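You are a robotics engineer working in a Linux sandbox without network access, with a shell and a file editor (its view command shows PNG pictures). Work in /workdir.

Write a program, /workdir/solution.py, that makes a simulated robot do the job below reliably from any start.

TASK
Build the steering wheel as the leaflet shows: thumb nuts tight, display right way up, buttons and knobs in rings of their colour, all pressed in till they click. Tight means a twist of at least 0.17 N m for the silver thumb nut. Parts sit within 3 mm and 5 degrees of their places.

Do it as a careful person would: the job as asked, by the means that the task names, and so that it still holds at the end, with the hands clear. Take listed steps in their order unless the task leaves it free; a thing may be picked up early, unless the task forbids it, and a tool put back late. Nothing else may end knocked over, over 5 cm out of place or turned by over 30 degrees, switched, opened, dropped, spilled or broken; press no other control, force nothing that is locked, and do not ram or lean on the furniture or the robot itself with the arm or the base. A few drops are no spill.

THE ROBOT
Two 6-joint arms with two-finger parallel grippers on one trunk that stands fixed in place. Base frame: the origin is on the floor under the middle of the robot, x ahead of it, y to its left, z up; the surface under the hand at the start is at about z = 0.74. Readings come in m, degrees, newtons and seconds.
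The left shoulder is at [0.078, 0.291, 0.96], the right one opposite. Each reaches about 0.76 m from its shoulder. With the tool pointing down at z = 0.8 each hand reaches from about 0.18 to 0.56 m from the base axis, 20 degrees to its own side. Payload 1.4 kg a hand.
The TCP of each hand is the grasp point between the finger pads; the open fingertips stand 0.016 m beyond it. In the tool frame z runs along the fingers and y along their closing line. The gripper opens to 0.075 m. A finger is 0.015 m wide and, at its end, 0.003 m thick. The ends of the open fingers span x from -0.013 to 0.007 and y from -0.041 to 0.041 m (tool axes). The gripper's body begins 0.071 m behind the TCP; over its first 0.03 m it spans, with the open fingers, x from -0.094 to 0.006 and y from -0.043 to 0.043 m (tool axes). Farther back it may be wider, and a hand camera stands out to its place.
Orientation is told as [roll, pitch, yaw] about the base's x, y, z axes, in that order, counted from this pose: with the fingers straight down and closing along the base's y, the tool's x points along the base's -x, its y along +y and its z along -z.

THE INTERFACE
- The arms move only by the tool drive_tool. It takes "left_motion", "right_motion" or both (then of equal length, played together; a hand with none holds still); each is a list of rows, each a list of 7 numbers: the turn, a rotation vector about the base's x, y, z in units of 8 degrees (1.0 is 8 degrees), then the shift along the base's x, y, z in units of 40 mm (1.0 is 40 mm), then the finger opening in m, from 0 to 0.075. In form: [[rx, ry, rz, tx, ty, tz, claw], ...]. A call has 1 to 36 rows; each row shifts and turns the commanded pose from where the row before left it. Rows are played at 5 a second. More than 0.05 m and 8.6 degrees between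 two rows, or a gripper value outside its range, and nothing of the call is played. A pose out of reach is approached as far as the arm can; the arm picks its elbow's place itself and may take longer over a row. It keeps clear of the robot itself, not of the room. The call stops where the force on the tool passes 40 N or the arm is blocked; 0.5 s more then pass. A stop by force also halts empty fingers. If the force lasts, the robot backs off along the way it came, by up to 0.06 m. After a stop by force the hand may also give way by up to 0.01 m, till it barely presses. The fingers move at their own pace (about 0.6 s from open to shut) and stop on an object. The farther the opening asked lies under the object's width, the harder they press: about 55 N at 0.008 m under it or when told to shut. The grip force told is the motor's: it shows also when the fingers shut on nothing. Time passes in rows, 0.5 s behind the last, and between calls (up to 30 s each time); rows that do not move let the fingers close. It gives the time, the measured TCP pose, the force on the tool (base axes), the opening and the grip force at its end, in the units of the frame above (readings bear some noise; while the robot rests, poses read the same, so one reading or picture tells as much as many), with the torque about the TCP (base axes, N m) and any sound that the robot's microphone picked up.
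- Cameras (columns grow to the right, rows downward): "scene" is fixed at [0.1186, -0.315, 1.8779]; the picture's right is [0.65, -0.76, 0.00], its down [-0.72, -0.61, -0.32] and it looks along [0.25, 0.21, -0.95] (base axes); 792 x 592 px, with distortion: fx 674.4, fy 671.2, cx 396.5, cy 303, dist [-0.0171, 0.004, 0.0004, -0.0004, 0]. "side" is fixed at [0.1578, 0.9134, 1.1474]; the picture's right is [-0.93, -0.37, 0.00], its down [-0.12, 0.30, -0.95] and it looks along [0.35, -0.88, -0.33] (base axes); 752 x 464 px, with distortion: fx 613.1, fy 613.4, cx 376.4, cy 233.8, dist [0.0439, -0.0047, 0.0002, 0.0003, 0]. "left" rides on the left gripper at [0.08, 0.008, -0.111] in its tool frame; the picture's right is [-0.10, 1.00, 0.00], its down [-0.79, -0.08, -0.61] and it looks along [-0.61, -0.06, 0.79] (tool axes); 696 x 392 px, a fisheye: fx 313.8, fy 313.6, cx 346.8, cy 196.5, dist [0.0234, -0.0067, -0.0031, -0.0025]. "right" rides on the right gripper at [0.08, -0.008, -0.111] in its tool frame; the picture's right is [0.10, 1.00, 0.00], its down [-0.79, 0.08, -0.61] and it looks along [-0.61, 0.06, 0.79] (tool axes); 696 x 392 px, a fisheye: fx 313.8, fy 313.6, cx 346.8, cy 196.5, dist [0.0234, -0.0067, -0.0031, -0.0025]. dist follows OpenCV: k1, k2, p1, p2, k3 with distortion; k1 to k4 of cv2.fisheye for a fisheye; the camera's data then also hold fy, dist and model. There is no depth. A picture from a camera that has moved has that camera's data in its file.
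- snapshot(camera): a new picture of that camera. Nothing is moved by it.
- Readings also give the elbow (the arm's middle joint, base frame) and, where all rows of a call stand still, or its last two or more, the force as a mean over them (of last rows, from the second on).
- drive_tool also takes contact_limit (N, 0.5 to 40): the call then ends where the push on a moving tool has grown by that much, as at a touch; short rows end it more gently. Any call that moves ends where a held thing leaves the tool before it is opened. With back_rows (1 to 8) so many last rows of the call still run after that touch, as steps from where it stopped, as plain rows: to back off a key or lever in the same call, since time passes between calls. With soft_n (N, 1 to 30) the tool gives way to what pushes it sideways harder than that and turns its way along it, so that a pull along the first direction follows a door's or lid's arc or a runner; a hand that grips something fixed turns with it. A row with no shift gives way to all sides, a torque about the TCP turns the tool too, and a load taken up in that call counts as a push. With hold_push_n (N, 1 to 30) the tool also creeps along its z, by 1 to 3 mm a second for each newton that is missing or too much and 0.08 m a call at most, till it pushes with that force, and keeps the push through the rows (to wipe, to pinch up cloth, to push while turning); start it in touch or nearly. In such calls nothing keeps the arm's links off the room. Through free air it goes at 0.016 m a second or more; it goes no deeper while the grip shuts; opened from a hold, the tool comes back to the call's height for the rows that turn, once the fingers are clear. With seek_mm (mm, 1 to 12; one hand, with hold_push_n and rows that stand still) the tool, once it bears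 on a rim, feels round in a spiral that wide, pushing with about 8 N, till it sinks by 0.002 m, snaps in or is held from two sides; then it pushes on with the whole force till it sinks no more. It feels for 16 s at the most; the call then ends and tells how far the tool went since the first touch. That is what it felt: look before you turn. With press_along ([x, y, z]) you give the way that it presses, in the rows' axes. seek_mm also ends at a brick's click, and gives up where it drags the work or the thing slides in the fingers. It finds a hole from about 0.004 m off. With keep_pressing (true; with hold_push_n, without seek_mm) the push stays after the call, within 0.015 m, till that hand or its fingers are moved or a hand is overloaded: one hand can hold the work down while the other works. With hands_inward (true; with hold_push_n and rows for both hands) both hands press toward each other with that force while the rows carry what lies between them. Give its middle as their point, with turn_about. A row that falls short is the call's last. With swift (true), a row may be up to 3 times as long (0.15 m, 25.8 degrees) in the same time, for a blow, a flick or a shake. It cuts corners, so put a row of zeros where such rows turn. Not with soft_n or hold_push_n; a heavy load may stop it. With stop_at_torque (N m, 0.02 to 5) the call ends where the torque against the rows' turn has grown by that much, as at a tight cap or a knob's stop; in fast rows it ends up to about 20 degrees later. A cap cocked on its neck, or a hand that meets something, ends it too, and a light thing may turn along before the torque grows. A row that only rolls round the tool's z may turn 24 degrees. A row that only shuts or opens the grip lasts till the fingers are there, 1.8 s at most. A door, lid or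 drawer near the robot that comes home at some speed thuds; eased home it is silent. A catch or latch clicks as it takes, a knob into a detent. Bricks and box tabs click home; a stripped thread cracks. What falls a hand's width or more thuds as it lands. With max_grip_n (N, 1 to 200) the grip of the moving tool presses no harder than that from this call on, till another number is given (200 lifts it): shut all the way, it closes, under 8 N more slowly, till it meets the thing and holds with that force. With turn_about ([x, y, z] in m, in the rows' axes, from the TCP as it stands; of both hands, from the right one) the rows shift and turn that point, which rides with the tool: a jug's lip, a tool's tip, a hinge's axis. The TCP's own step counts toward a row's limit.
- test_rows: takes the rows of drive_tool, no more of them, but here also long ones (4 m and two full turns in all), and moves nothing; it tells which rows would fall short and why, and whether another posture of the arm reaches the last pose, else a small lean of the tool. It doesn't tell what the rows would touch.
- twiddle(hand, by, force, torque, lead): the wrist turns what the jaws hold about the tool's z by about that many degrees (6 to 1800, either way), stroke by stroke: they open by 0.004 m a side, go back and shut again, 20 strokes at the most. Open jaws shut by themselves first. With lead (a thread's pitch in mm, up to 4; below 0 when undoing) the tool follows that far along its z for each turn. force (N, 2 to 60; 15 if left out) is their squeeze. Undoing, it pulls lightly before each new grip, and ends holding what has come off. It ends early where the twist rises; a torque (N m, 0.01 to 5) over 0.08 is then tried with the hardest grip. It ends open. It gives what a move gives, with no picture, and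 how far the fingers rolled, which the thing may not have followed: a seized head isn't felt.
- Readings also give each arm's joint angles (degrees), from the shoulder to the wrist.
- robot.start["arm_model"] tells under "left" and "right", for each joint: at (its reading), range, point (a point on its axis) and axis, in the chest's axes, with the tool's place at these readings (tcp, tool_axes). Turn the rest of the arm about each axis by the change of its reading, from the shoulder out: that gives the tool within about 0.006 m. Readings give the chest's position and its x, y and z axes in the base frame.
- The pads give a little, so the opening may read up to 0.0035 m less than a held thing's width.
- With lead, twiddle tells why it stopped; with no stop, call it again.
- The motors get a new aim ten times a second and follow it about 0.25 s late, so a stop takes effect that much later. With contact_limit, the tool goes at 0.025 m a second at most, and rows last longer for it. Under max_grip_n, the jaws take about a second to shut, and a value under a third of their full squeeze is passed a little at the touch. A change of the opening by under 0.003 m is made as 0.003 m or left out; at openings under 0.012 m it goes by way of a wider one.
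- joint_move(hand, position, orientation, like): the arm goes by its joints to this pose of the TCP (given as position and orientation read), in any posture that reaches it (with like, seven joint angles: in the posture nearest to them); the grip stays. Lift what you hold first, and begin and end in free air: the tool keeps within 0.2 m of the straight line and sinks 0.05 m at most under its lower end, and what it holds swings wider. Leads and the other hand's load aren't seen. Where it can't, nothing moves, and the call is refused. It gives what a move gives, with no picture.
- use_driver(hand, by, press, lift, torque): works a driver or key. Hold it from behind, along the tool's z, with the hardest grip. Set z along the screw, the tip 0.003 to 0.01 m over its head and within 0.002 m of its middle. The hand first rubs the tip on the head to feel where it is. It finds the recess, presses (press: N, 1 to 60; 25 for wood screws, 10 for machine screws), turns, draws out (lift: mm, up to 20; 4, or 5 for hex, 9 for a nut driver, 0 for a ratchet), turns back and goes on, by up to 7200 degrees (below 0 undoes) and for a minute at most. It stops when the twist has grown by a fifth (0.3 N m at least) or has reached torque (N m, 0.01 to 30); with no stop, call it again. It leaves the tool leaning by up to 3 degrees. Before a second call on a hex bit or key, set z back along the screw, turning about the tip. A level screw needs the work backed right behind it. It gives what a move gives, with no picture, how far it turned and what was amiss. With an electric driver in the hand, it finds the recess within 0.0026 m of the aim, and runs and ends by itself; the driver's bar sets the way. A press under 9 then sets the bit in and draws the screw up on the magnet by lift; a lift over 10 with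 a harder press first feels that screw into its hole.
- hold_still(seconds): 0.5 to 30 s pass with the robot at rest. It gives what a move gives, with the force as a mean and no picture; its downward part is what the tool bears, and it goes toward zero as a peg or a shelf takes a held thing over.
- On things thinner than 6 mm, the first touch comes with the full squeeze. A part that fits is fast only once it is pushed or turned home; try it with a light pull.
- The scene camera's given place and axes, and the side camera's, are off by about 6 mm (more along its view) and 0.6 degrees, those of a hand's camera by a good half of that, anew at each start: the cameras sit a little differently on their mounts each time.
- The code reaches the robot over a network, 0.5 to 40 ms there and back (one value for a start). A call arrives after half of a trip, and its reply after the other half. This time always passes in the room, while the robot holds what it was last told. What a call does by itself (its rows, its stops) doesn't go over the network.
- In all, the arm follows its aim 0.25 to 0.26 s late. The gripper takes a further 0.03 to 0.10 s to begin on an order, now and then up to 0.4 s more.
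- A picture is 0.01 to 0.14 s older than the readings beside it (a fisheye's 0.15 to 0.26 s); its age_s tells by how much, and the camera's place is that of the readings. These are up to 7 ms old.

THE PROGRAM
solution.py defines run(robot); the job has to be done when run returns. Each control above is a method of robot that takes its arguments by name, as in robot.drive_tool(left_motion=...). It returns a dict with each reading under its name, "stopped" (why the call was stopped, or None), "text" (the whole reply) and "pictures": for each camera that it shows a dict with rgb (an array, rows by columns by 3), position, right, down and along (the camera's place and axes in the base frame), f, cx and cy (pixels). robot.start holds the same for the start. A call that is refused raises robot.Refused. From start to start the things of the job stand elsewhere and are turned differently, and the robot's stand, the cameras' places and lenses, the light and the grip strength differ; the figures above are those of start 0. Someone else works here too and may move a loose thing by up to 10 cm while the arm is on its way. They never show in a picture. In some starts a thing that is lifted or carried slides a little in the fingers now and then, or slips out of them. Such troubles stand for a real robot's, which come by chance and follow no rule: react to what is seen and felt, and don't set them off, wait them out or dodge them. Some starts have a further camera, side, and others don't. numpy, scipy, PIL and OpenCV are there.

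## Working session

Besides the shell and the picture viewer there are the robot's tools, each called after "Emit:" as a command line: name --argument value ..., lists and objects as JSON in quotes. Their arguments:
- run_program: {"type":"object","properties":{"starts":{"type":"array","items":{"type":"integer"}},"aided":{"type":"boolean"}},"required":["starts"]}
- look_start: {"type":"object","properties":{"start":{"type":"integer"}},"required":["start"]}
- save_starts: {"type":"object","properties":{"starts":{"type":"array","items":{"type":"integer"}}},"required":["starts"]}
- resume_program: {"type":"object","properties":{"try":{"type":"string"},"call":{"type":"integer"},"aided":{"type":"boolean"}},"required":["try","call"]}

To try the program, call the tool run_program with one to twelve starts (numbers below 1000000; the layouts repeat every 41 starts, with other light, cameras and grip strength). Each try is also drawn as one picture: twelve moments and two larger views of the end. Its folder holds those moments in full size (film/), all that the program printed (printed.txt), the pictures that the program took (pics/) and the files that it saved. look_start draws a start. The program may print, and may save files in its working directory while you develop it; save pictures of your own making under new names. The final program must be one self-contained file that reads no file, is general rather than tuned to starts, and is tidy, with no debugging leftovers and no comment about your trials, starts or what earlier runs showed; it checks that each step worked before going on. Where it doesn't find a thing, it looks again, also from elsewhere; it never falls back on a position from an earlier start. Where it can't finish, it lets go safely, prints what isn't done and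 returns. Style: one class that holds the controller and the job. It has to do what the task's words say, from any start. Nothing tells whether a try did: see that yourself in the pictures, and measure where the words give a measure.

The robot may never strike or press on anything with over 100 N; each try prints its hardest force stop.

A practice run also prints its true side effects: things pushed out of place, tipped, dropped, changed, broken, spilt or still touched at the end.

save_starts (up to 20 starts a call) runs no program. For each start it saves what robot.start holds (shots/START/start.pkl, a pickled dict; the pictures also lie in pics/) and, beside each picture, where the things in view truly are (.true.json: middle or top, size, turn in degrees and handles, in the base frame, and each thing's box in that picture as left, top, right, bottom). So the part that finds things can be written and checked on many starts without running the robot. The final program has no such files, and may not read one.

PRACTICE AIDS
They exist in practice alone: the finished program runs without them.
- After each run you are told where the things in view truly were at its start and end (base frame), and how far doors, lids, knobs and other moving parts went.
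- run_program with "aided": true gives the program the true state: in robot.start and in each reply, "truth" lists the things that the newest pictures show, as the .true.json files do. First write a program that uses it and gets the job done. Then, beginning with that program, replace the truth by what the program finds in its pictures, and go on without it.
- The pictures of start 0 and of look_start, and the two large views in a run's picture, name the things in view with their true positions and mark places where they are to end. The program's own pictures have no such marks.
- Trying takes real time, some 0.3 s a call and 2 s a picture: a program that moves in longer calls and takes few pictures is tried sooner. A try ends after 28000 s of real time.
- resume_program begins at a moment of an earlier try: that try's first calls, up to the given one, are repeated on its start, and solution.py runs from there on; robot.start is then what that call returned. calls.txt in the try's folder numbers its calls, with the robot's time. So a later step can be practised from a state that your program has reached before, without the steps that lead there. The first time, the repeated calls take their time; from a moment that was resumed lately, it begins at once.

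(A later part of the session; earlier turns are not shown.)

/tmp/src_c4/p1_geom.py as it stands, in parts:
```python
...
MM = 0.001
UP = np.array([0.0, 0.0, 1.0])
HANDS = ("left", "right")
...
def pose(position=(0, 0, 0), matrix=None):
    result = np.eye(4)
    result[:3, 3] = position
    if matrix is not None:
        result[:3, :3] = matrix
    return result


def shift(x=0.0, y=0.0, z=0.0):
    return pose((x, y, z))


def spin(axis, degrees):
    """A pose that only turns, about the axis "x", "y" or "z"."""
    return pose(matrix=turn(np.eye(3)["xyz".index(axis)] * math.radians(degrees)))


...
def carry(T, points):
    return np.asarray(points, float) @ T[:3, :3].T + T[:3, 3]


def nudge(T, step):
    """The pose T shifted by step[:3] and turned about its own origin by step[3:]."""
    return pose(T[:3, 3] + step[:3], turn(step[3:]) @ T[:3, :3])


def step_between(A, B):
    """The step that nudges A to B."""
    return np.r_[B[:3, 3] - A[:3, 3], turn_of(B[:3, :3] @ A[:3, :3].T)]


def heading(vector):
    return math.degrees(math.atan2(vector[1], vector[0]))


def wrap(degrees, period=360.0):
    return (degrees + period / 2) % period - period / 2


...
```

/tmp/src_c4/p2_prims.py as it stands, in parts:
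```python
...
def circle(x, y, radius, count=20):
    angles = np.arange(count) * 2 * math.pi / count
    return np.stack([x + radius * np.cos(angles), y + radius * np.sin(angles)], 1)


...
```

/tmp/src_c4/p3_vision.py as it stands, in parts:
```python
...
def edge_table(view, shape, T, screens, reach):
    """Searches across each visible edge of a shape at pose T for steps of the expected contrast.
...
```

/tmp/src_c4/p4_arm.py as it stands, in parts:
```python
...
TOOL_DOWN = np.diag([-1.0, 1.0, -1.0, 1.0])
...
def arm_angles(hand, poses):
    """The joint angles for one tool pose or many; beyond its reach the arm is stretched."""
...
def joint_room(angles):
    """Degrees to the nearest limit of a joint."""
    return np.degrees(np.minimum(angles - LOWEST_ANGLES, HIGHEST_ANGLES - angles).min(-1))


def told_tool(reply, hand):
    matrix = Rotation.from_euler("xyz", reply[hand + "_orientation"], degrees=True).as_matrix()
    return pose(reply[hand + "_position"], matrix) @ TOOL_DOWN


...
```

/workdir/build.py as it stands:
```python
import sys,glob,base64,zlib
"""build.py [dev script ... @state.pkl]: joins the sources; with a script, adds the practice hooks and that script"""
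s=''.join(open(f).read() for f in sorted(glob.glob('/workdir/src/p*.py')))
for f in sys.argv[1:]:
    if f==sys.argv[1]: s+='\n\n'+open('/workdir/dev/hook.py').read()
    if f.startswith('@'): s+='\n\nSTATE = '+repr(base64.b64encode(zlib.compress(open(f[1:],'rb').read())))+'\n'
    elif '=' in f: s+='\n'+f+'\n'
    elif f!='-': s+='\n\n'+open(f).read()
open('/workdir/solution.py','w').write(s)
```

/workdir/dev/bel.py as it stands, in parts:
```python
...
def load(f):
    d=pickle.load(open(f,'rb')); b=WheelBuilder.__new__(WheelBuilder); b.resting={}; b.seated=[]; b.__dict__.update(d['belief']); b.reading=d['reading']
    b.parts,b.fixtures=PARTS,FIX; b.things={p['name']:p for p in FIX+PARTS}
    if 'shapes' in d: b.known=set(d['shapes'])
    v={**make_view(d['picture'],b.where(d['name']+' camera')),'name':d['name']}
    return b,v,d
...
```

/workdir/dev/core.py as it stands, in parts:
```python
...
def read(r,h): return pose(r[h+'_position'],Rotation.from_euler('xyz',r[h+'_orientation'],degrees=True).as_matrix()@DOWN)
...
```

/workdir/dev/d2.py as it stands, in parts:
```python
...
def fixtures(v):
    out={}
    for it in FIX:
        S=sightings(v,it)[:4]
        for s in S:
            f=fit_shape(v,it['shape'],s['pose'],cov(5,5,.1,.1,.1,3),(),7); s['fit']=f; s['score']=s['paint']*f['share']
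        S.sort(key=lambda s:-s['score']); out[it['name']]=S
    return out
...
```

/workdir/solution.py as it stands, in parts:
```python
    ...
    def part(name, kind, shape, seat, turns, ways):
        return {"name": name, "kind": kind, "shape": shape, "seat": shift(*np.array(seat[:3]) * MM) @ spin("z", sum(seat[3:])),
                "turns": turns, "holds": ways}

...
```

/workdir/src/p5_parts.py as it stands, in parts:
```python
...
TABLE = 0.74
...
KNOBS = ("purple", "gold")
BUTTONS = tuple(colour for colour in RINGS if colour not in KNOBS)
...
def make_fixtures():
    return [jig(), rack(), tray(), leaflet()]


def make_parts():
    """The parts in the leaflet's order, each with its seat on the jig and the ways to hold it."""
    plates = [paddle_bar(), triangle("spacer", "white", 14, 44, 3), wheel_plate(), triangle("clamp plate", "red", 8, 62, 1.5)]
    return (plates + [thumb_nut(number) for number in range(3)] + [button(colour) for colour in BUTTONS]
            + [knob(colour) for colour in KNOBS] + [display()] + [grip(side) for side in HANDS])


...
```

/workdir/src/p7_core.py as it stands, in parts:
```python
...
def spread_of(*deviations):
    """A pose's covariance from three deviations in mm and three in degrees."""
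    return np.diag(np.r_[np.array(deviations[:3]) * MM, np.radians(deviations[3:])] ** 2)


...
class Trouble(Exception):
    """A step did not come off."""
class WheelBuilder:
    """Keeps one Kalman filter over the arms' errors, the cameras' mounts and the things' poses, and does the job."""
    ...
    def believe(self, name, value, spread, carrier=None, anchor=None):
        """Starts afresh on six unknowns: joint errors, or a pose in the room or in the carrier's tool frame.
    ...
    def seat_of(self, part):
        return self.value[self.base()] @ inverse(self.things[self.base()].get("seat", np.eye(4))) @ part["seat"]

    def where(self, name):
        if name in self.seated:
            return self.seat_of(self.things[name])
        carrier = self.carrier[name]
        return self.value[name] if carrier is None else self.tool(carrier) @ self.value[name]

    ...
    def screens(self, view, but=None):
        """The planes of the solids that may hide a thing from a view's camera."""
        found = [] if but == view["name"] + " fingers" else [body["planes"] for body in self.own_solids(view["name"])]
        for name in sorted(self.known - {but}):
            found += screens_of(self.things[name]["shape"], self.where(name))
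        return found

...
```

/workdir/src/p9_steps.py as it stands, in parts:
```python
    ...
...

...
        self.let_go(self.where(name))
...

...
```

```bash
        places = np.interp(eased(ends[-1] / 0.9) * ends[-1], np.r_[0, ends], np.arange(len(way)))
        path = [nudge(way[index], (place - index) * steps[index])
                for place, index in zip(places, np.minimum(places.astype(int), len(steps) - 1))]
        if self.drive(hand, path + path[-1:], 0.4)["stopped"]:
            raise Trouble("the arm was stopped on its way")

    def grasp(self, hand, opening):
        self.opening[hand] = min(opening, WIDE_OPEN)
        return self.drive(hand, [self.aim[hand]])[hand + "_grip_width"]

    def park(self, hand):
        if hand not in self.parked:
            self.travel(hand, tool_pose((0.17, 0.56 * side_of(hand), 0.97), 70 * side_of(hand), 8))
            self.parked.add(hand)

    def rise(self, hand, height, pace=0.4):
        self.glide(hand, shift(z=height) @ self.tool(hand), pace)

    def push(self, hand, force, rows=6, **options):
        """Presses straight down with this force."""
        return self.drive(hand, [self.aim[hand]] * rows, 1.0, hold_push_n=force, press_along=[0, 0, -1], **options)

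    # ------------------------------------------------------------ planning

    def ease(self, hand, poses, openings, boxes):
        """How easily the hand takes each of these poses: 1 with room to spare, below 0 not at all."""
        error = self.joint_error(hand)
        room = np.minimum(*(joint_room(arm_angles(hand, shift(z=rise) @ poses) - error) for rise in (0.0, 0.03)))
        result = np.minimum(room / 16, 1.0)
        sizes = np.round(np.broadcast_to(openings, len(poses)) / 0.004)
        for size in np.unique(sizes[result > 0]):
            chosen = (result > 0) & (sizes == size)
            fingers, body = gripper_points(min(size * 0.004, WIDE_OPEN))
            finger_gap = clearance(shift(z=3 * MM) @ poses[chosen], fingers, boxes, 0.005)
            finger_gap = np.minimum(finger_gap, lowest(poses[chosen], fingers) - TABLE + 3 * MM)
            body_gap = np.minimum(clearance(poses[chosen], body, boxes, 0.016), lowest(poses[chosen], body) - TABLE)
            result[chosen] = np.minimum.reduce([result[chosen], finger_gap / 0.004, body_gap / 0.015])
        return result

    def costs(self, hand, places, ways, spare, boxes):
        """What it costs to hold a part at each place in each of these ways, with the fingers open by spare more."""
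        poses = (places[:, None] @ ways["poses"]).reshape(-1, 4, 4)
        ease = self.ease(hand, poses, np.tile(ways["widths"] + spare, len(places)), boxes)
        cost = 1.5 * (1 - ease) ** 2 + 0.06 * abs(arm_angles(hand, poses)[:, 5]) + np.where(ease > 0.1, 0.0, np.inf)
        return cost.reshape(len(places), -1)

    def resting_costs(self, hand, part, places, ways, boxes):
        """The same where the part rests; a round part that lies is held in other ways than one that stands."""
        return np.where(lies(part, places)[:, None] == ways["lying"], self.costs(hand, places, ways, 0.013, boxes) + ways["fault"], np.inf)

    def seats(self, part):
        return np.array([self.seat_of(part) @ spin("z", angle) for angle in part["turns"]])

    def assembly(self, part):
        """Boxes around all that is built before a part's turn."""
        earlier = self.parts[:[item["name"] for item in self.parts].index(part["name"])]
        return [box for item in earlier if item["kind"] != part["kind"] or item["kind"] == "plate"
                for box in boxes_of(item["shape"], self.seat_of(item))]

    def free_places(self, part, T):
        """Poses on bare bench, among the other things and in reach, in which a part that rests at T may be laid down."""
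        rest = max(part["rests"], key=lambda rest: rest[2, :3] @ T[2, :3] - abs(rest[2, 3]))
        size = np.linalg.norm(corners_of(part["shape"])[:, :2], axis=1).max()
        room = cv2.distanceTransform(self.bare.astype(np.uint8), cv2.DIST_L2, 5)[::8, ::8].ravel() * GRID_STEP - size
        points = GRID[::8, ::8].reshape(-1, 3)
        spots = np.array([pose(point) for point in points])
        boxes = self.obstacles([part["name"]]) + self.assembly(self.parts[-1])
        room = np.minimum(room, clearance(spots, np.zeros((1, 3)), boxes, 0.3) - size)
        reach = np.min([abs(np.linalg.norm((points - shoulder_of(hand))[:, :2], axis=1) - 0.33) for hand in HANDS], axis=0)
        merit = np.where((room > 0.015) & (reach < 0.25), np.minimum(room, 0.045) - reach / 10, -np.inf)
        chosen = []
        while len(chosen) < 24 and merit.max() > -np.inf:
            chosen.append(spots[merit.argmax()])
            merit[np.linalg.norm(points - chosen[-1][:3, 3], axis=1) < 0.06] = -np.inf
        yaws = (0,) if part["turns"] is ANY_TURN and abs(rest[2, 2]) > 0.99 else range(0, 360, 20)
        return np.array([spot @ spin("z", yaw) @ rest for spot in chosen for yaw in yaws]).reshape(-1, 4, 4)

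    def plan(self, part, aside=False, favourite=None, detour=0.7):
        """The hand and the hold that take a part to its seat, or else to a place from which it is easier to."""
        T, ways, options = self.where(part["name"]), part["holds"], []
        now = self.obstacles([part["name"]])
        later = now + self.assembly(part) * aside
        for hand in HANDS:
            taking = self.resting_costs(hand, part, T[None], ways, now)[0] + 0.3 * (favourite == other(hand))
            for failed_hand, failed in self.failed_holds[part["name"]]:
                taking += 0.4 * (failed_hand == hand) * (np.linalg.norm((ways["poses"] - failed) * (1, 1, 1, 30), axis=(1, 2)) < 0.7)
            seating = self.costs(hand, self.seats(part), ways, 0.008, later)
            seating[:, ways["poses"][:, 2, 2] > -0.22] = np.inf
            useful = ways["lying"].copy()
            for cost in (taking, seating.min(0) + ways["fault"], ways["fault"] + 0.3 * self.random.random(len(taking))):
                useful[np.argsort(cost)[:40]] = True
            options.append({"hand": hand, "taking": taking, "onward": seating.min(0), "place": np.full(len(taking), -1), "useful": useful})
        if aside or min((option["taking"] + option["onward"]).min() for option in options) > detour + 0.4:
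            places = self.free_places(part, T)
            for option in options if len(places) else ():
                some = {key: column[option["useful"]] for key, column in ways.items()}
                option["resting"] = np.full((len(places), len(option["useful"])), np.inf)
                option["resting"][:, option["useful"]] = self.resting_costs(option["hand"], part, places, some, later)
            for last in (False, True) if len(places) else ():
                remaining = np.min([(option["resting"] + option["onward"]).min(1) for option in options], axis=0)
                for option in options:
                    by_way_of = option["resting"] - ways["fault"] + remaining[:, None] + detour
                    better = (by_way_of.min(0) < option["onward"]) | (aside and last)
                    option["place"] = np.where(better, by_way_of.argmin(0), option["place"])
                    option["onward"] = np.where(better, by_way_of.min(0), option["onward"])
        best = min(options, key=lambda option: (option["taking"] + option["onward"]).min())
        index = (best["taking"] + best["onward"]).argmin()
        if not np.isfinite(best["taking"][index] + best["onward"][index]) or aside and best["place"][index] < 0:
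            raise Trouble(f"no hand can bring the {part['name']} to its place")
        return {"hand": best["hand"], "pose": ways["poses"][index], "width": ways["widths"][index],
                "cost": best["taking"][index] + best["onward"][index],
                "place": places[best["place"][index]] if best["place"][index] >= 0 else None}

    def is_hemmed_in(self, part):
        """Whether what is built before a part's turn would make it hard to take."""
        gone = [item["name"] for item in self.parts if item["kind"] != part["kind"]] + [part["name"]]
        now, T = self.obstacles(gone), self.where(part["name"])[None]
        free, hemmed = (min(self.resting_costs(hand, part, T, part["holds"], boxes).min() for hand in HANDS)
                        for boxes in (now, now + self.assembly(part)))
        return hemmed > max(free + 0.3, 1.0)

    def best_for_load(self, places, spare):
        """Of these places for the held part, the one that the hand reaches most easily, if any."""
        hand, name = self.held["hand"], self.held["part"]["name"]
        way = {"poses": inverse(self.value[name])[None], "widths": np.array([self.held["width"]])}
        costs = self.costs(hand, places, way, spare, self.obstacles([name]))[:, 0] if len(places) else [np.inf]
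        return places[np.argmin(costs)] if np.isfinite(np.min(costs)) else None
E
cat > src/p9_steps.py <<'E'

    # ------------------------------------------------------------ taking and laying down

    def pick(self, part, aside):
        """Takes a part, and gives the place to lay it down, or None where it can go to its seat."""
        name = part["name"]
        if name not in self.known:
            self.search([part])
        if name not in self.known:
            raise Trouble(f"the {name} is nowhere to be seen")
        try:
            hand = self.plan(part, aside)["hand"]
        except Trouble:
            hand = min(HANDS, key=lambda hand: np.linalg.norm(self.centre(part) - shoulder_of(hand)))
        self.take_turn(hand)
        self.inspect(hand, part)
        way = self.plan(part, aside, hand)
        if way["hand"] != hand:
            hand = way["hand"]
            self.take_turn(hand)
            self.inspect(hand, part)
            way = self.plan(part, aside, hand, 0.7)
            hand = way["hand"]
            self.take_turn(hand)

        def above(height):
            return shift(z=height) @ self.where(name) @ way["pose"]

        self.opening[hand] = min(way["width"] + 0.013, WIDE_OPEN)
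        self.travel(hand, above(0.045))
        seen = self.observe(self.snap(hand), name)
        if seen:
            self.glide(hand, above(0.022), 0.2)
            seen = self.observe(self.snap(hand), name)
        self.failed_holds[name].append((hand, way["pose"]))
        if not seen:
            raise Trouble(f"the {name} does not show under the fingers")
        self.glide(hand, above(0.011))
        self.glide(hand, above(0.0), contact_limit=8)
        if self.tool(hand)[2, 3] > above(0.005)[2, 3]:
            raise Trouble(f"the fingers met something beside the {name}")
        source, in_hand = self.where(name), inverse(self.tool(hand)) @ self.where(name)
        width = self.grasp(hand, 0.0)
        if abs(width + 1 * MM - way["width"]) > 0.004 + 0.1 * way["width"]:
            self.grasp(hand, way["width"] + 0.013)
            raise Trouble(f"the fingers did not shut on the {name}")
        in_hand = shift(y=inverse(way["pose"])[1, 3] - in_hand[1, 3]) @ in_hand
        self.believe(name, in_hand, spread_of(1.5, 1.5, 1.5, 2, 3, 2), hand)
        self.held = {"hand": hand, "part": part, "width": width, "source": source}
        if source[2, 3] > TABLE + 0.018 and "blocks" in part:
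            self.blocks.append(box_around(carry(source, at_height(part["blocks"], 0) * MM), heading(source[:3, 0])))
        self.rise(hand, 0.035, 0.3)
        self.observe(self.snap(hand), name, SLIDE)
        self.failed_holds[name].pop()
        return way["place"]

    def load_at(self, T, height=0.0):
        """The tool's pose that puts the held part this high over the pose T."""
        return shift(z=height) @ T @ inverse(self.value[self.held["part"]["name"]])

    def let_go(self, T):
        """The held part is at T from now on."""
        self.believe(self.held["part"]["name"], T, spread_of(3, 3, 3, 3, 3, 5), anchor=self.held["hand"] + " fingers")
        self.held = None

    def release(self):
        hand, name, width = self.held["hand"], self.held["part"]["name"], self.held["width"]
        self.let_go(self.where(name))
        self.grasp(hand, width + 0.011)
        self.rise(hand, 0.04)

    def lay_down(self, place):
        """Sets the held part down at this pose, by feel."""
        hand, name = self.held["hand"], self.held["part"]["name"]
        self.travel(hand, self.load_at(place, 0.03))
        self.observe(self.snap(hand), name, SLIDE)
        self.glide(hand, self.load_at(place, 0.012))
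        self.glide(hand, self.load_at(place, -0.004), 0.06, contact_limit=3)
        self.release()

    # ------------------------------------------------------------ seating

    def look_at_work(self, hand):
        """Measures the held part and the work in one view, and tells whether both showed."""
        view, name = self.snap(hand), self.held["part"]["name"]
        self.loosen(name, spread_of(0.2, 0.1, 0.2, 0.2, 0.4, 0.2))
        return self.observe(view, name, SLIDE) & self.observe(view, self.base(), spread_of(2, 2, 0.5, 0.3, 0.3, 1))

    def height_over_seat(self):
        """How high the held part is seen over its seat; the arm may be bent by a load, so nothing is learnt from it."""
        hand, part = self.held["hand"], self.held["part"]
        value, spread = dict(self.value), self.spread.copy()
        self.loosen(hand + " play", np.eye(6) * PLAY ** 2)
        self.look_at_work(hand)
        height = self.where(part["name"])[2, 3] - self.seat_of(part)[2, 3]
        self.value, self.spread = value, spread
        return height

    def insert(self):
        """Brings the held part over its seat and lets it find its way in."""
        hand, part = self.held["hand"], self.held["part"]
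        depth, proud = part["depth"], part["proud"]
        seat = self.best_for_load(self.seats(part), 0.008)
        if seat is None:
            raise Trouble(f"the {part['name']} is held askew")
        twist = inverse(self.seat_of(part)) @ seat

        def above(height):
            return self.load_at(self.seat_of(part) @ twist, height)

        def is_in():
            return self.height_over_seat() < proud + min(3.5 * MM, 0.55 * (depth - proud))

        self.travel(hand, above(depth + 0.04))
        self.look_at_work(hand)
        for width in (4, 6, 8):
            for height in (0.018, 0.009):
                self.glide(hand, above(depth + height), 0.15)
                self.look_at_work(hand)
            self.glide(hand, above(depth + 0.004), 0.05)
            self.glide(hand, above(proud - 0.004), 0.08, contact_limit=4)
            if is_in():
                return twist
            self.push(hand, 8, 2, seek_mm=width)
            if is_in():
                return twist
            self.push(hand, 2)
            self.rise(hand, max(above(depth + 0.012)[2, 3] - self.tool(hand)[2, 3], 0.005), 0.15)
        raise Trouble(f"the {part['name']} does not go in")

    def seen_at_seat(self, hand, part, twist):
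        """How far a part is seen from its seat, in the room's axes; None where it does not show there."""
        view = self.snap(hand)
        self.observe(view, self.base(), spread_of(2, 2, 0.5, 0.3, 0.3, 1))
        view["camera"], seat = self.where(hand + " camera"), self.seat_of(part) @ twist
        screens, doubt = self.screens(view, part["name"]), spread_of(0.6, 0.6, 3, 1.5, 1.5, 1)
        fits = [fit_shape(view, part["shape"], seat, doubt, screens, 6, shift(z=z) @ seat) for z in (0, 3 * MM, 6 * MM)]
        fit = max(fits, key=lambda fit: fit["share"])
        return step_between(seat, fit["pose"]) if fit["share"] > 0.45 and fit["count"] > 15 else None

    def press_with_tips(self, point):
        """Presses on a point of the work with the shut fingers until it clicks, or as hard as the arm may."""
        poses = np.array([tool_pose((0, 0, 0), yaw, pitch) for yaw in ANY_TURN for pitch in range(-10, 51, 6)])
        tips = poses[:, :3, :3] @ FINGER_TIPS.T
        poses[:, :3, 3] = -np.take_along_axis(tips, tips[:, 2:].argmin(2)[..., None], 2)[..., 0]
        way = {"poses": poses, "widths": np.zeros(len(poses))}
        costs = {hand: self.costs(hand, pose(point + 4 * MM * UP)[None], way, 0.0, self.obstacles())[0] + poses[:, 2, 2]
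                 + 0.3 * (hand in self.parked) for hand in HANDS}
        hand = min(HANDS, key=lambda hand: costs[hand].min())
        if not np.isfinite(costs[hand].min()):
            raise Trouble("no hand can press there")
        on_base, clicks = inverse(self.where(self.base())) @ pose(point) @ poses[costs[hand].argmin()], self.clicks

        def above(height):
            return shift(z=height) @ self.where(self.base()) @ on_base

        self.take_turn(hand)
        self.opening[hand] = 0.0
        self.travel(hand, above(0.03))
        self.observe(self.snap(hand), self.base())
        self.glide(hand, above(0.012))
        self.glide(hand, above(-0.006), 0.08, contact_limit=4)
        for force in (18, 30):
            self.push(hand, force)
        if self.clicks == clicks:
            self.drive(hand, [shift(z=-depth * MM) @ self.aim[hand] for depth in range(3, 31, 3)], 1.0)
        self.rise(hand, 0.045)
        return hand

    def seat(self):
        """Seats the held part, presses it home if it clicks, and sees that it sits."""
        hand, part, clicks = self.held["hand"], self.held["part"], self.clicks
        name, clicking = part["name"], part["kind"] not in ("plate", "nut")
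        twist = self.insert()
        if part["kind"] in ("button", "knob"):
            for force in (20, 30):
                if self.clicks == clicks or force == 20:
                    self.push(hand, force)
        self.push(hand, 2)
        self.release()
        self.known.discard(name)
        off = self.seen_at_seat(hand, part, twist)
        if off is None:
            raise Trouble(f"the {name} did not stay at its seat")
        self.known.add(name)
        self.believe(name, nudge(self.seat_of(part) @ twist, off), spread_of(0.5, 0.5, 0.5, 0.3, 0.3, 1), anchor=self.base())
        self.seated.append(name)
        if clicking and (self.clicks == clicks or part["kind"] in ("display", "grip")):
            top = corners_of(part["shape"])[:, 2].max()
            hand = self.press_with_tips(self.seat_of(part)[:3, 3] + top * UP)
            self.seen_at_seat(hand, part, twist)

    # ------------------------------------------------------------ tightening

    def plan_strokes(self, part):
        """The hand, its hold on a nut that is on its stud, and the yaws between which it can turn that nut."""
        boxes, options = self.obstacles([part["name"]]), []
        for hand, hold in itertools.product(HANDS, holds([((0, 0), 0, 22, 0)], 5, range(2, 57, 4))["poses"]):
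            place = pose(self.seat_of(part)[:3, 3])
            yaws = heading(place[:3, 3] - shoulder_of(hand)) + np.arange(-115, 116, 5)
            free = self.ease(hand, np.array([place @ spin("z", yaw) @ hold for yaw in yaws]), 0.036, boxes) > 0.4
            for good, run in itertools.groupby(zip(yaws, free), lambda pair: pair[1]):
                span = [yaw for yaw, _ in run]
                merit = min(span[-1] - span[0], 180) + 200 * -hold[2, 2] - 30 * (hand in self.parked)
                if good and span[-1] - span[0] >= 20:
                    middle, half = np.mean(span), min(span[-1] - span[0], 180) / 2
                    options.append((merit, hand, hold, middle + half, middle - half))
        if not options:
            raise Trouble(f"no hand can turn the {part['name']}")
        return max(options, key=lambda option: option[0])[1:]

    def tighten(self, part):
        """Runs a nut down stroke by stroke, and tightens it until it holds well over the twist that is asked."""
        hand, hold, first, last = self.plan_strokes(part)
        rate, squeeze, yaw, turned = 14 * min(1.0, 0.1 / (0.06 + 0.22 * np.linalg.norm(hold[:2, 2]))), 0.018, (first + last) / 2, 0.0

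        def at(angle):
            return pose(self.seat_of(part)[:3, 3]) @ spin("z", angle) @ hold

        def swing(start, end, opening, wait, pace=rate, trust=0.0, **options):
            self.opening[hand] = opening
            shares = np.r_[np.zeros(wait), eased(abs(end - start) / pace), [1.0] * (trust > 0)]
            self.drive(hand, [self.told_for(hand, at(start + share * (end - start))) for share in shares], trust, swift=True, **options)
            return start + wrap(heading(self.tool(hand)[:3, 1]) - heading(at(start)[:3, 1]))

        def twists(opening, enough=np.inf):
            """The twists at the wrist after each of some short steps."""
            steps, found = np.linspace(*(first + last) / 2 + np.array([1, -1]) * min(20, (first - last) / 2), 5), []
            swing(yaw, steps[0], 0.036, 1, trust=0.4)
            for start, end in zip(steps, steps[1:]):
                reached = swing(start, end, opening, 3 * (not found), 5)
                found.append(self.reading[hand + "_torque"][2])
                if found[-1] > enough:
                    break
            return reached, max(found)

        self.take_turn(hand)
        self.opening[hand] = 0.036
        self.travel(hand, shift(z=0.035) @ at(yaw))
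        self.observe(self.snap(hand), self.base())
        self.glide(hand, shift(z=0.012) @ at(yaw))
        self.observe(self.snap(hand), self.base())
        self.glide(hand, at(yaw))
        yaw, idle = twists(0.036)
        while turned < 11 * 360:
            swing(yaw, first, 0.036, 1, trust=0.4)
            yaw = swing(first, last, squeeze, 2, stop_at_torque=0.3)
            turned += max(first - yaw, 20)
            squeeze += np.clip((self.reading[hand + "_gripper_force"] - 24) * 0.07 * MM, -0.5 * MM, 0.5 * MM)
            if self.reading["stopped"] or turned > 6.3 * 360:
                yaw, twist = twists(squeeze - 3.5 * MM, idle + 0.3)
                if twist > idle + 0.3:
                    break
        self.grasp(hand, 0.036)
        self.rise(hand, 0.04)
        off = self.seen_at_seat(hand, part, np.eye(4))
        if turned >= 11 * 360 or off is None or off[2] > 2.5 * MM:
            raise Trouble(f"the {part['name']} is not tight")

    # ------------------------------------------------------------ the job

    def recover(self):
        """Gets the hands clear, and lays down what they hold."""
        for hand in HANDS:
            if hand not in self.parked:
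                self.rise(hand, 0.04)
        if self.held:
            part, source = self.held["part"], self.held["source"]
            place = self.best_for_load(self.free_places(part, source), 0.011)
            self.lay_down(source if place is None or "blocks" in part else place)

    def work_on(self, part, aside=False):
        """Moves a part on by one step; where that fails, gets ready for another try."""
        try:
            if part["name"] not in self.seated:
                place = self.pick(part, aside)
                if place is not None:
                    self.lay_down(place)
                    return True
                self.seat()
            if part["kind"] == "nut":
                self.tighten(part)
            self.done.append(part["name"])
            return True
        except (Trouble, self.robot.Refused) as trouble:
            print(f"Trying again: {trouble}.")
        for _ in range(3):
            try:
                self.recover()
                break
            except (Trouble, self.robot.Refused):
                continue
        return False

    def survey(self):
        self.search(self.fixtures + self.parts)
        if "jig" not in self.known:
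            raise Trouble("the jig is nowhere to be seen")
        corners = np.concatenate([carry(self.where(name), corners_of(self.things[name]["shape"])) for name in self.known])
        among = np.zeros(self.bare.shape, np.uint8)
        cv2.fillConvexPoly(among, cv2.convexHull(((corners - GRID[0, 0])[:, :2] / GRID_STEP).astype(np.int32)), 1)
        self.bare &= among > 0

    def build(self):
        self.survey()
        for part in self.parts[1:]:
            for _ in range(3):
                if part["name"] in self.known and self.is_hemmed_in(part):
                    self.work_on(part, aside=True)
        for _, step in itertools.groupby(self.parts, lambda part: part["name"] if part["kind"] == "plate" else part["kind"]):
            waiting = [(part, 9) for part in step]
            while waiting:
                part, tries = waiting.pop(0)
                went_well = self.work_on(part)
                if part["name"] not in self.done:
                    if not tries:
                        raise Trouble(f"the {part['name']} could not be fitted")
                    waiting.insert(0 if went_well else len(waiting), (part, tries - 1))

    def run(self):
        try:
            self.build()
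        except (Trouble, self.robot.Refused) as trouble:
            print(f"Stopped: {trouble}.")
        if self.held:
            self.release()
        for hand in HANDS:
            self.park(hand)
        missing = [part["name"] for part in self.parts if part["name"] not in self.done]
        print("Not done: " + ", ".join(missing) + "." if missing else "The steering wheel is built.")


def run(robot):
    WheelBuilder(robot).run()
E
python - <<'E'
def sub(f,a,b,n=1):
    s=open(f).read(); assert a in s,(f,a); open(f,'w').write(s.replace(a,b,n))
P='/workdir/src/p5_parts.py'
sub(P,'seat=shift(z=40 * MM), holds=holds(lobes, -5))','seat=shift(z=40 * MM),\n                 holds=holds(lobes, -5), blocks=rectangle(-60, 60, -40, 40))')
sub(P,'holds=holds(rims, -5))','holds=holds(rims, -5), blocks=rectangle(-60, 60, -40, 40))')
E
```

```text
(no output)
```

```bash
cd /workdir; df -h /workdir | tail -1; du -sh runs; ls runs/016_start0/pics | head -5; head -8 runs/017_start13/calls.txt | cut -c1-200; ls runs/017_start13/pics | head -12
cat > dev/hook.py <<'E'
# ---- practice hooks
import pickle, time as _time, traceback
np.set_printoptions(precision=1, suppress=True, linewidth=220)
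U6 = np.array([1e3, 1e3, 1e3, 57.3, 57.3, 57.3])
_W = WheelBuilder
_state = dict(calls=0, truth=None, time=0.0, fails={})
_log = open('log.txt', 'w')
STATE, MAXFAIL, STOP_AFTER, PICS = None, 4, None, True
def say(*a): print(f"[{_state['calls']}]", *a, file=_log, flush=True)
NAMES = {'paddle bar': ('shift paddle bar', (0, -.4, 2)), 'spacer': ('wheel spacer', (0, -8, 7)), 'wheel plate': ('steering wheel plate', (0, 11, 2)), 'clamp plate': ('clamp plate', (0, -8, 4)), 'display': ('dash display', (0, 0, 4))}
for _c in BUTTONS: NAMES[_c + ' button'] = (_c + ' push button', (0, 0, .5))
for _c in KNOBS: NAMES[_c + ' knob'] = (_c + ' rotary knob', (0, 0, 3))
for _i in range(3): NAMES[f'thumb nut {_i + 1}'] = ('silver thumb nut', (0, 0, 6.3))
def show(T): return np.r_[T[:3, 3] * 1e3, heading(T[:3, 0]), math.degrees(math.acos(min(T[2, 2], 1)))]
def showtool(T): return np.r_[T[:3, 3] * 1e3, wrap(heading(T[:3, 1]) - 90), math.degrees(math.asin(-T[2, 0])), math.degrees(math.asin(T[2, 1]))]
def true_of(b, name, T=None):
    if name not in NAMES or not _state['truth'] or name not in b.value: return ''
    T = b.where(name) if T is None else T
    n, c = NAMES[name]; P = carry(T, np.array(c) * MM); L = [t for t in _state['truth'] if t['name'] == n]
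    if not L: return ''
    t = min(L, key=lambda t: np.linalg.norm(P - t['centre']))
    return f"| true {(np.array(t['centre']) * 1e3).round().astype(int)} y{t['yaw']:.0f} t{t['tilt']} bel-true {(P - t['centre']) * 1e3} y{heading(T[:3, 0]):.0f} t{show(T)[4]:.0f}"
def _short(s):
    for a, c in (('the force on the tool changed by as much as was asked', 'TOUCH'), ("; the commanded pose now lies on the row's line, as far along as the tool got", ''), ('; the commanded pose is now the measured one', ''), ('stopped in ', ''), (' (right hand)', ''), (' (left hand)', '')): s = s.replace(a, c)
    return s
class _Spy:
    def __init__(s, robot): s._r = robot; s.start = robot.start; s.Refused = robot.Refused; _state['truth'] = robot.start.get('truth')
    def __getattr__(s, name):
        f = getattr(s._r, name)
        def call(**kw):
            try: r = f(**kw)
            finally: _state['calls'] += 1
            if r.get('truth'): _state['truth'] = r['truth']
            _state['time'] = r.get('time', _state['time'])
            extra = {k.replace('the left tool ', '').replace('the right tool ', '')[:24]: v for k, v in r.items() if 'joints allow' not in k and k not in ('taken', 'stops so far', 'text', 'pictures', 'truth', 'stopped', 'time', 'chest position', 'chest axes') and not k.startswith(('left_', 'right_', 'left joints', 'right joints', 'taken', 'stopped in'))}
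            if name == 'drive_tool':
                h = 'left' if 'left_motion' in kw else 'right'; o = {k: v for k, v in kw.items() if 'motion' not in k and k != 'press_along'}
                say(f"    d {h[0]} n{len(kw[h + '_motion'])} t{r['time']:.0f}", o or '', 'F', np.array(r.get(h + '_mean force', r[h + '_contact_force'])), 'tz', r[h + '_torque'][2], 'w%.1f g%.0f' % (r[h + '_grip_width'] * 1e3, r[h + '_gripper_force']), _short(r.get('stopped') or ''), extra or '')
            return r
        return call
_init = _W.__init__
def _init2(self, robot): _init(self, _Spy(robot))
_W.__init__ = _init2
_KEYS = ('value', 'carrier', 'slot', 'angles', 'opening', 'told_mount', 'known', 'seated', 'blocks', 'false_places')
_snap = _W.snap
def _snap2(self, camera):
    v = _snap(self, camera); v['n'] = _state['calls']
    if PICS:
        v['draw'] = cv2.resize((255 * (v['picture']['rgb'] / 255.) ** .75).astype(np.uint8), None, fx=2, fy=2, interpolation=cv2.INTER_CUBIC)
        cv2.imwrite(f"o{v['n']:04d}.jpg", v['draw'][:, :, ::-1], [cv2.IMWRITE_JPEG_QUALITY, 80])
        pickle.dump(dict(picture={k: x for k, x in v['picture'].items() if k != 'rgb'}, name=camera, belief={k: getattr(self, k) for k in _KEYS}, spread=self.spread.astype(np.float32),
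                     reading={k: x for k, x in self.reading.items() if k not in ('pictures', 'text', 'truth')}, truth=_state['truth']), open(f"s{v['n']:04d}.pkl", 'wb'))
    return v
_W.snap = _snap2
def _dots(b, view, name, shape, T, good):
    if not PICS: return
    view['camera'] = b.where(view['name'] + ' camera')
    t = edge_table(view, shape or b.things[name]['shape'], T, b.screens(view, name), 3)
    if t is not None:
        ok = (t['weights'] * np.exp(-.5 * (t['offsets'] / .8) ** 2)).sum(1) > .2
        for p, o in zip(t['pixels'], ok): cv2.circle(view['draw'], tuple(np.round(((p + .5) * 2 - .5) * 8).astype(int)), 7, ((0, 255, 0) if good else (255, 255, 0)) if o else (255, 0, 255), -1, cv2.LINE_AA, 3)
        cv2.imwrite(f"o{view['n']:04d}.jpg", view['draw'][:, :, ::-1], [cv2.IMWRITE_JPEG_QUALITY, 80])
_observe = _W.observe
def _observe2(self, view, name, *a, **k):
    box, used = [], []; m, ac = self.measure, self.accept
    self.measure = lambda *a, **k: box.append(m(*a, **k)) or box[-1]
    self.accept = lambda f: (used.append(f), ac(f))
    try: good = _observe(self, view, name, *a, **k)
    finally: del self.measure, self.accept
    f = used[-1] if used else box[0]
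    _dots(self, view, name, k.get('shape'), self.where(name), good)
    held = self.held and self.held['part']['name'] == name
    say(f"   see {view['name'][0]} {name} {'ok' if good else 'NO'}{' WIDE' if f is not box[0] else ''}", '/'.join('%.2f' % x['merit'] for x in box), f"n{f['count']}", f['step'] * U6, 'sd', np.sqrt(np.diag(f['doubt'])) * U6, true_of(self, name))
    return good
_W.observe = _observe2
_note = _W.note
def _note2(self, view, s):
    _note(self, view, s); n = s['item']['name']; _dots(self, view, n, None, self.where(n), True)
    say(f"   spot {view['name'][0]} {n} {s['score']:.2f} p{s['paint']:.2f} e{s['share']:.2f} r{s['rest']}", show(self.where(n)).round().astype(int), true_of(self, n))
_W.note = _note2
def _trace(fn, text=None, after=None):
    f = getattr(_W, fn)
    def g(self, *a, **k):
        if text: say(' ', fn, text(self, *a, **k))
        try: r = f(self, *a, **k)
        except Trouble as e:
            if not hasattr(e, 'said'): e.said = 1; say('TROUBLE in', fn, e)
            raise
        if after: say(' ', fn, '->', after(self, r, *a, **k))
        return r
    setattr(_W, fn, g)
_trace('plan', after=lambda b, w, p, *a, **k: f"{w['hand']} cost {w['cost']:.2f} tool {showtool(b.where(p['name']) @ w['pose']).round().astype(int)} rel pitch {math.degrees(math.acos(-w['pose'][2, 2])):.0f} w{w['width'] * 1e3:.1f} " + ('seat' if w['place'] is None else f"place {show(w['place']).round().astype(int)}"))
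_trace('search', lambda b, items: [i['name'] for i in items][:4], lambda b, r, items: ['missing'] + [i['name'] for i in items if i['name'] not in b.known])
_trace('height_over_seat', after=lambda b, r: '%.1f' % (r * 1e3))
_trace('look_at_work', after=lambda b, r, h: (step_between(b.seat_of(b.held['part']), b.where(b.held['part']['name']))[:3] * 1e3, 'tilt %.1f' % show(b.where(b.held['part']['name']))[4]))
_trace('seen_at_seat', after=lambda b, r, h, p, t: (None if r is None else r * U6, true_of(b, p['name'], b.seat_of(p))))
_trace('plan_strokes', after=lambda b, r, p: (r[0], 'pitch %.0f' % showtool(r[1])[4], round(r[2]), round(r[3])))
for _fn in ('pick', 'inspect', 'insert', 'seat', 'tighten', 'travel', 'drive'): _trace(_fn)
for _fn in ('recover', 'lay_down', 'release', 'press_with_tips', 'drag'):
    if hasattr(_W, _fn): _trace(_fn, lambda *a, **k: '')
_work = _W.work_on
def _work2(self, part, aside=False):
    n = part['name']
    if n in self.done: return True
    if STOP_AFTER and STOP_AFTER in self.done: raise Trouble('enough')
    if _state['fails'].get(n, 0) >= MAXFAIL:
        if part['kind'] == 'plate': raise Trouble('gave up on ' + n)
        say('GIVE UP', n); print('GIVE UP', n); self.done.append(n); return True
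    d = {k: v for k, v in self.__dict__.items() if k not in ('robot', 'parts', 'fixtures', 'things')}
    d['reading'] = {k: v for k, v in self.reading.items() if k not in ('pictures', 'truth')}; d['calls'] = _state['calls']
    if not self.held: pickle.dump(d, open(f"c{_state['calls']:04d}.pkl", 'wb'))
    say('====', n, 'aside' * aside, 't%.0f' % _state['time'])
    ok = _work(self, part, aside)
    if not ok: _state['fails'][n] = _state['fails'].get(n, 0) + 1
    return ok
_W.work_on = _work2
_hemmed = _W.is_hemmed_in
_W.is_hemmed_in = lambda self, part: not self.seated and _hemmed(self, part)
def restore(robot):
    import base64, zlib
    d = pickle.loads(zlib.decompress(base64.b64decode(STATE))); _state['calls'] = d.pop('calls')
    b = WheelBuilder.__new__(WheelBuilder); b.__dict__.update(d); b.robot = _Spy(robot)
    b.fixtures, b.parts = make_fixtures(), make_parts(); b.things = {i['name']: i for i in b.fixtures + b.parts}; b.survey = lambda: None
    return b
def run(robot):
    try: (restore(robot) if STATE else WheelBuilder(robot)).run()
    except Exception: say(traceback.format_exc()); raise
    say('END t%.0f' % _state['time'])
E
cat > dev/smoke.py <<'E'
"""runs the job against a perfect stand-in robot without pictures"""
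import sys,os,pickle,glob,json,time
os.makedirs('/tmp/smoke',exist_ok=True); os.chdir('/tmp/smoke')
exec(compile(''.join(open(f).read() for f in sorted(glob.glob('/workdir/src/p*.py')))+'\n'+open('/workdir/dev/hook.py').read(),'src','exec'))
PICS=False
def truth(s):
    seen={}
    for f in sorted(glob.glob(f'/workdir/shots/{s}/pics/*.true.json')):
        d=json.load(open(f))
        for t in (d if isinstance(d,list) else d['things']): seen[(t['name'],tuple(t['centre']))]=t
    return list(seen.values())
class Fake:
    class Refused(Exception): pass
    def __init__(s,st): s.start=st; s.T={h:told_tool(st,h) for h in HANDS}; s.w={h:.075 for h in HANDS}; s.t=0; s.b=None; s.n=0; s.worst=9
    def drive_tool(s,**k):
        h='left' if 'left_motion' in k else 'right'; m=3 if k.get('swift') else 1; r={'stopped':None}
        assert 1<=len(k[h+'_motion'])<=36
        for row in k[h+'_motion']:
            row=np.array(row); assert np.linalg.norm(row[:3])*8<8.6*m and np.linalg.norm(row[3:6])*.04<.05*m and 0<=row[6]<=.075,row
            s.T[h]=nudge(s.T[h],np.r_[row[3:6]*.04,np.radians(row[:3]*8)]); s.w[h]=row[6]; s.t+=.2
            if joint_room(arm_angles(h,s.T[h]))<-1: say('BEYOND',np.degrees(arm_angles(h,s.T[h])))
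        s.t+=.5
        if k.get('hold_push_n',0)>=18: r['heard']='snap'
        for g in HANDS:
            r[g+'_position']=s.T[g][:3,3]; r[g+'_orientation']=Rotation.from_matrix((s.T[g]@TOOL_DOWN)[:3,:3]).as_euler('xyz',degrees=True)
            r[g+'_grip_width']=s.w[g] if s.w[g]>0 else s.want; r[g+'_gripper_force']=24; r[g+'_contact_force']=[0,0,0]; r[g+'_torque']=[0,0,.5*(0<s.w[g]<.016)]
        r['time']=s.t; return r
def world(s,yaw0=180):
    st=pickle.load(open(f'/workdir/shots/{s}/start.pkl','rb')); f=Fake(st); f.want=.02; b=WheelBuilder(f); out,b.bare=pickle.load(open(f'/tmp/world{s}.pkl','rb')); L=truth(s)
    if 'jig' not in out:
        J={0:(.487,-.043),8:(.44,-.11),12:(.49,-.05),20:(.44,-.14),21:(.44,-.04),24:(.44,.0),33:(.49,-.1),37:(.44,-.1),34:(.49,0)}[s]; out['jig']=shift(*J,TABLE)@spin('z',-90)
    for n,d in (('rack',shift(0,-.198)),('tray',shift(.31,.01)),('leaflet',shift(0,.195)@b.fixtures[3]['rests'][0])): out.setdefault(n,out['jig']@d)
    for p in b.parts:
        n=p['name']
        if n not in NAMES: continue
        t=[t for t in L if t['name']==NAMES[n][0]][int(n[-1])-1 if 'nut' in n else 0]
        if t['tilt']>30: out[n]=pose(t['centre'])@spin('z',t['yaw']+yaw0)@spin('y',t['tilt'])@shift(z=-.0005)
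        else: out[n]=pose(t['centre'])@spin('z',t['yaw'])@pose(-np.array(NAMES[n][1])*MM)
    b.known=set(out)
    for n,P in out.items(): b.believe(n,P,spread_of(1,1,1,1,1,1))
    b.snap=lambda c:{'name':c}; b.observe=lambda *a,**k:True
    b.spot=lambda v,items,near=None:[i['name'] for i in items]; b.search=lambda items:None
    b.seen_at_seat=lambda *a:np.zeros(6); b.height_over_seat=lambda:0.0
    plan=b.plan
    def plan2(*a,**k):
        w=plan(*a,**k); f.want=w['width']-.001; return w
    b.plan=plan2
    return b
if __name__=='__main__':
    for s in sys.argv[1:]:
        t=time.time(); b=world(int(s)); b.run(); print(s,'robot time',b.reading['time'],'calls',_state['calls'],'cpu',time.time()-t)
E
ls /tmp/world*.pkl | wc -l; python dev/smoke.py 0; grep -v "    d " /tmp/smoke/log.txt | grep -v "look_at_work\|release" | cut -c1-150 | head -90
```

```text
/dev/vda        252G  2.8G   79G   4% /
894M	runs
239_right.json
239_right.png
241_right.json
241_right.png
247_right.json
1 0.2 s snapshot
2 0.3 s snapshot
3 4.7 s drive_tool
4 7.8 s drive_tool
5 7.8 s snapshot
6 11.0 s drive_tool
7 11.0 s snapshot
8 13.5 s drive_tool
000_left.json
000_left.png
000_right.json
000_right.png
000_scene.json
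000_scene.png
000_side.json
000_side.png
001_left.json
001_left.png
002_right.json
002_right.png
41Traceback (most recent call last):
  File "/workdir/dev/smoke.py", line 51, in <module>
    t=time.time(); b=world(int(s)); b.run(); print(s,'robot time',b.reading['time'],'calls',_state['calls'],'cpu',time.time()-t)
                                    ~~~~~^^
  File "src", line 1696, in run
  File "src", line 1688, in build
  File "src", line 1820, in _work2
AttributeError: Can't get local object 'world.<locals>.<lambda>'
```

```bash
cd /workdir; sed -i "s/if k not in ('robot', 'parts', 'fixtures', 'things')}/if k not in ('robot', 'parts', 'fixtures', 'things') and not callable(v)}/" dev/hook.py; mkdir -p dev/worlds; cp /tmp/world*.pkl dev/worlds/; sed -i "s#/tmp/world{s}#/workdir/dev/worlds/world{s}#" dev/smoke.py; python dev/smoke.py 0; grep -v "    d " /tmp/smoke/log.txt | grep -v "look_at_work\|release\|height_over\|seen_at" | cut -c1-150 | uniq -f1 | head -90
```

```text
Trying again: no hand can bring the white button to its place.
Trying again: no hand can bring the orange button to its place.
Trying again: no hand can bring the green button to its place.
Trying again: no hand can bring the white button to its place.
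Trying again: no hand can bring the orange button to its place.
Trying again: no hand can bring the green button to its place.
Trying again: no hand can bring the white button to its place.
Trying again: no hand can bring the orange button to its place.
Trying again: no hand can bring the green button to its place.
Trying again: no hand can bring the white button to its place.
Trying again: no hand can bring the orange button to its place.
Trying again: no hand can bring the green button to its place.
GIVE UP white button
GIVE UP orange button
GIVE UP green button
The steering wheel is built.
0 robot time 1286.5000000001248 calls 487 cpu 45.71214771270752
[0] ==== paddle bar  t0
[0]   plan -> left cost 0.26 tool [327 383 774  16  12   0] rel pitch 12 w20.0 seat
[23] ==== spacer  t56
[23]   plan -> right cost 0.18 tool [ 326 -375  760   48   12    0] rel pitch 12 w61.6 seat
[46] ==== wheel plate  t113
[46]   plan -> left cost 0.34 tool [530 384 773 -14   8   0] rel pitch 8 w32.0 seat
[63] ==== clamp plate  t152
[63]   plan -> right cost 0.48 tool [ 223 -346  758  -29  -16    0] rel pitch 16 w62.2 seat
[80] ==== thumb nut 1  t189
[80]   plan -> right cost 0.01 tool [352  43 759  56  12   0] rel pitch 12 w22.0 seat
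[96]   plan_strokes -> ('right', 'pitch 10', 118, -62)
[134] ==== thumb nut 2  t342
[134]   plan -> right cost 0.02 tool [359 -26 759  44  16   0] rel pitch 16 w22.0 seat
[150]   plan_strokes -> ('right', 'pitch 26', 108, -42)
[194] ==== thumb nut 3  t543
[194]   plan -> right cost 0.01 tool [ 374 -160  759   27    8    0] rel pitch 8 w22.0 seat
[210]   plan_strokes -> ('right', 'pitch 6', 123, -57)
[248] ==== white button  t693
[248]   plan -> right cost 1.42 tool [338 -82 758  -3   8   0] rel pitch 82 w18.0 place [ 286  156  749 -100   90]
[256]   lay_down 
[261] ==== white button  t719
[261] TROUBLE in plan no hand can bring the white button to its place
[264]   recover 
[265] ==== blue button  t736
[265]   plan -> right cost 0.02 tool [287 -22 776  45  12   0] rel pitch 12 w18.0 seat
[283] ==== yellow button  t777
[283]   plan -> left cost 0.55 tool [339 106 757  85 -24   0] rel pitch 66 w18.0 seat
[301] ==== orange button  t823
[301]   plan -> right cost 1.48 tool [ 348 -273  758   16  -12    0] rel pitch 102 w18.0 place [ 286 -372  749   80   90]
[310]   lay_down 
[315] ==== orange button  t859
[315] TROUBLE in plan no hand can bring the orange button to its place
[317]   recover 
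[318] ==== red button  t870
[318]   plan -> left cost 0.36 tool [224 -44 761 -17 -15   0] rel pitch 58 w18.0 seat
[336] ==== green button  t913
[336]   plan -> right cost 1.70 tool [248  -3 757   5   0   0] rel pitch 90 w18.0 place [ 286 -444  749   60   90]
[345]   lay_down 
[350] ==== green button  t950
[350] TROUBLE in plan no hand can bring the green button to its place
[352]   recover 
[353] ==== white button  t961
[353] TROUBLE in plan no hand can bring the white button to its place
[356]   recover 
[357] ==== orange button  t974
[357] TROUBLE in plan no hand can bring the orange button to its place
[360]   recover 
[361] ==== green button  t989
[361] TROUBLE in plan no hand can bring the green button to its place
[363]   recover 
[364] ==== white button  t998
[364] TROUBLE in plan no hand can bring the white button to its place
[367]   recover 
[368] ==== orange button  t1010
[368] TROUBLE in plan no hand can bring the orange button to its place
[371]   recover 
[372] ==== green button  t1026
[372] TROUBLE in plan no hand can bring the green button to its place
[374]   recover 
[375] ==== white button  t1035
[375] TROUBLE in plan no hand can bring the white button to its place
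[378]   recover 
[379] ==== orange button  t1047
[379] TROUBLE in plan no hand can bring the orange button to its place
[382]   recover 
[383] ==== green button  t1063
[383] TROUBLE in plan no hand can bring the green button to its place
[385]   recover 
[386] GIVE UP white button
[386] GIVE UP orange button
[386] GIVE UP green button
[386] ==== purple knob  t1072
[386]   plan -> right cost 0.01 tool [ 458 -385  771  -15   12    0] rel pitch 12 w22.0 seat
[403] ==== gold knob  t1107
[403]   plan -> right cost 0.01 tool [ 534 -502  767  -17   12    0] rel pitch 12 w22.0 seat
[420] ==== display  t1142
[420]   plan -> right cost 0.64 tool [ 524 -455  771   72   20    0] rel pitch 20 w44.6 seat
[436]   press_with_tips 
[442] ==== left grip  t1188
[442]   plan -> right cost 0.60 tool [ 583 -177  766   82   44    0] rel pitch 44 w28.0 seat
[458]   press_with_tips 
[464] ==== right grip  t1234
[464]   plan -> right cost 0.07 tool [ 334 -672  767    0    8    0] rel pitch 8 w28.0 seat
[480]   press_with_tips 
```

```bash
cd /workdir; python - <<'E'
def sub(f,a,b,n=1):
    s=open(f).read(); assert a in s,(f,a); open(f,'w').write(s.replace(a,b,n))
P='/workdir/src/p9_steps.py'
sub(P,'''    def release(self):
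        hand, name, width = self.held["hand"], self.held["part"]["name"], self.held["width"]
        self.let_go(self.where(name))''','''    def release(self, T):
        hand, width = self.held["hand"], self.held["width"]
        self.let_go(T)''')
sub(P,'''0.06, contact_limit=3)
        self.release()''','''0.06, contact_limit=3)
        self.release(place)''')
sub(P,'''        self.release()
        self.known.discard(name)''','''        self.release(self.seat_of(part) @ twist)
        self.known.discard(name)''')
sub(P,'''        if self.held:
            self.release()''','''        if self.held:
            self.release(self.where(self.held["part"]["name"]))''')
E
python dev/smoke.py 0 8; grep -c BEYOND /tmp/smoke/log.txt; python build.py -
```

```text
The steering wheel is built.
0 robot time 1263.2000000001185 calls 496 cpu 26.328937768936157
Trying again: no hand can bring the blue button to its place.
Trying again: no hand can bring the green button to its place.
Trying again: no hand can bring the blue button to its place.
Trying again: no hand can bring the green button to its place.
Trying again: no hand can bring the blue button to its place.
Trying again: no hand can bring the green button to its place.
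Trying again: no hand can bring the blue button to its place.
Trying again: no hand can bring the green button to its place.
GIVE UP blue button
GIVE UP green button
The steering wheel is built.
8 robot time 1228.400000000114 calls 970 cpu 48.932376861572266
36
```

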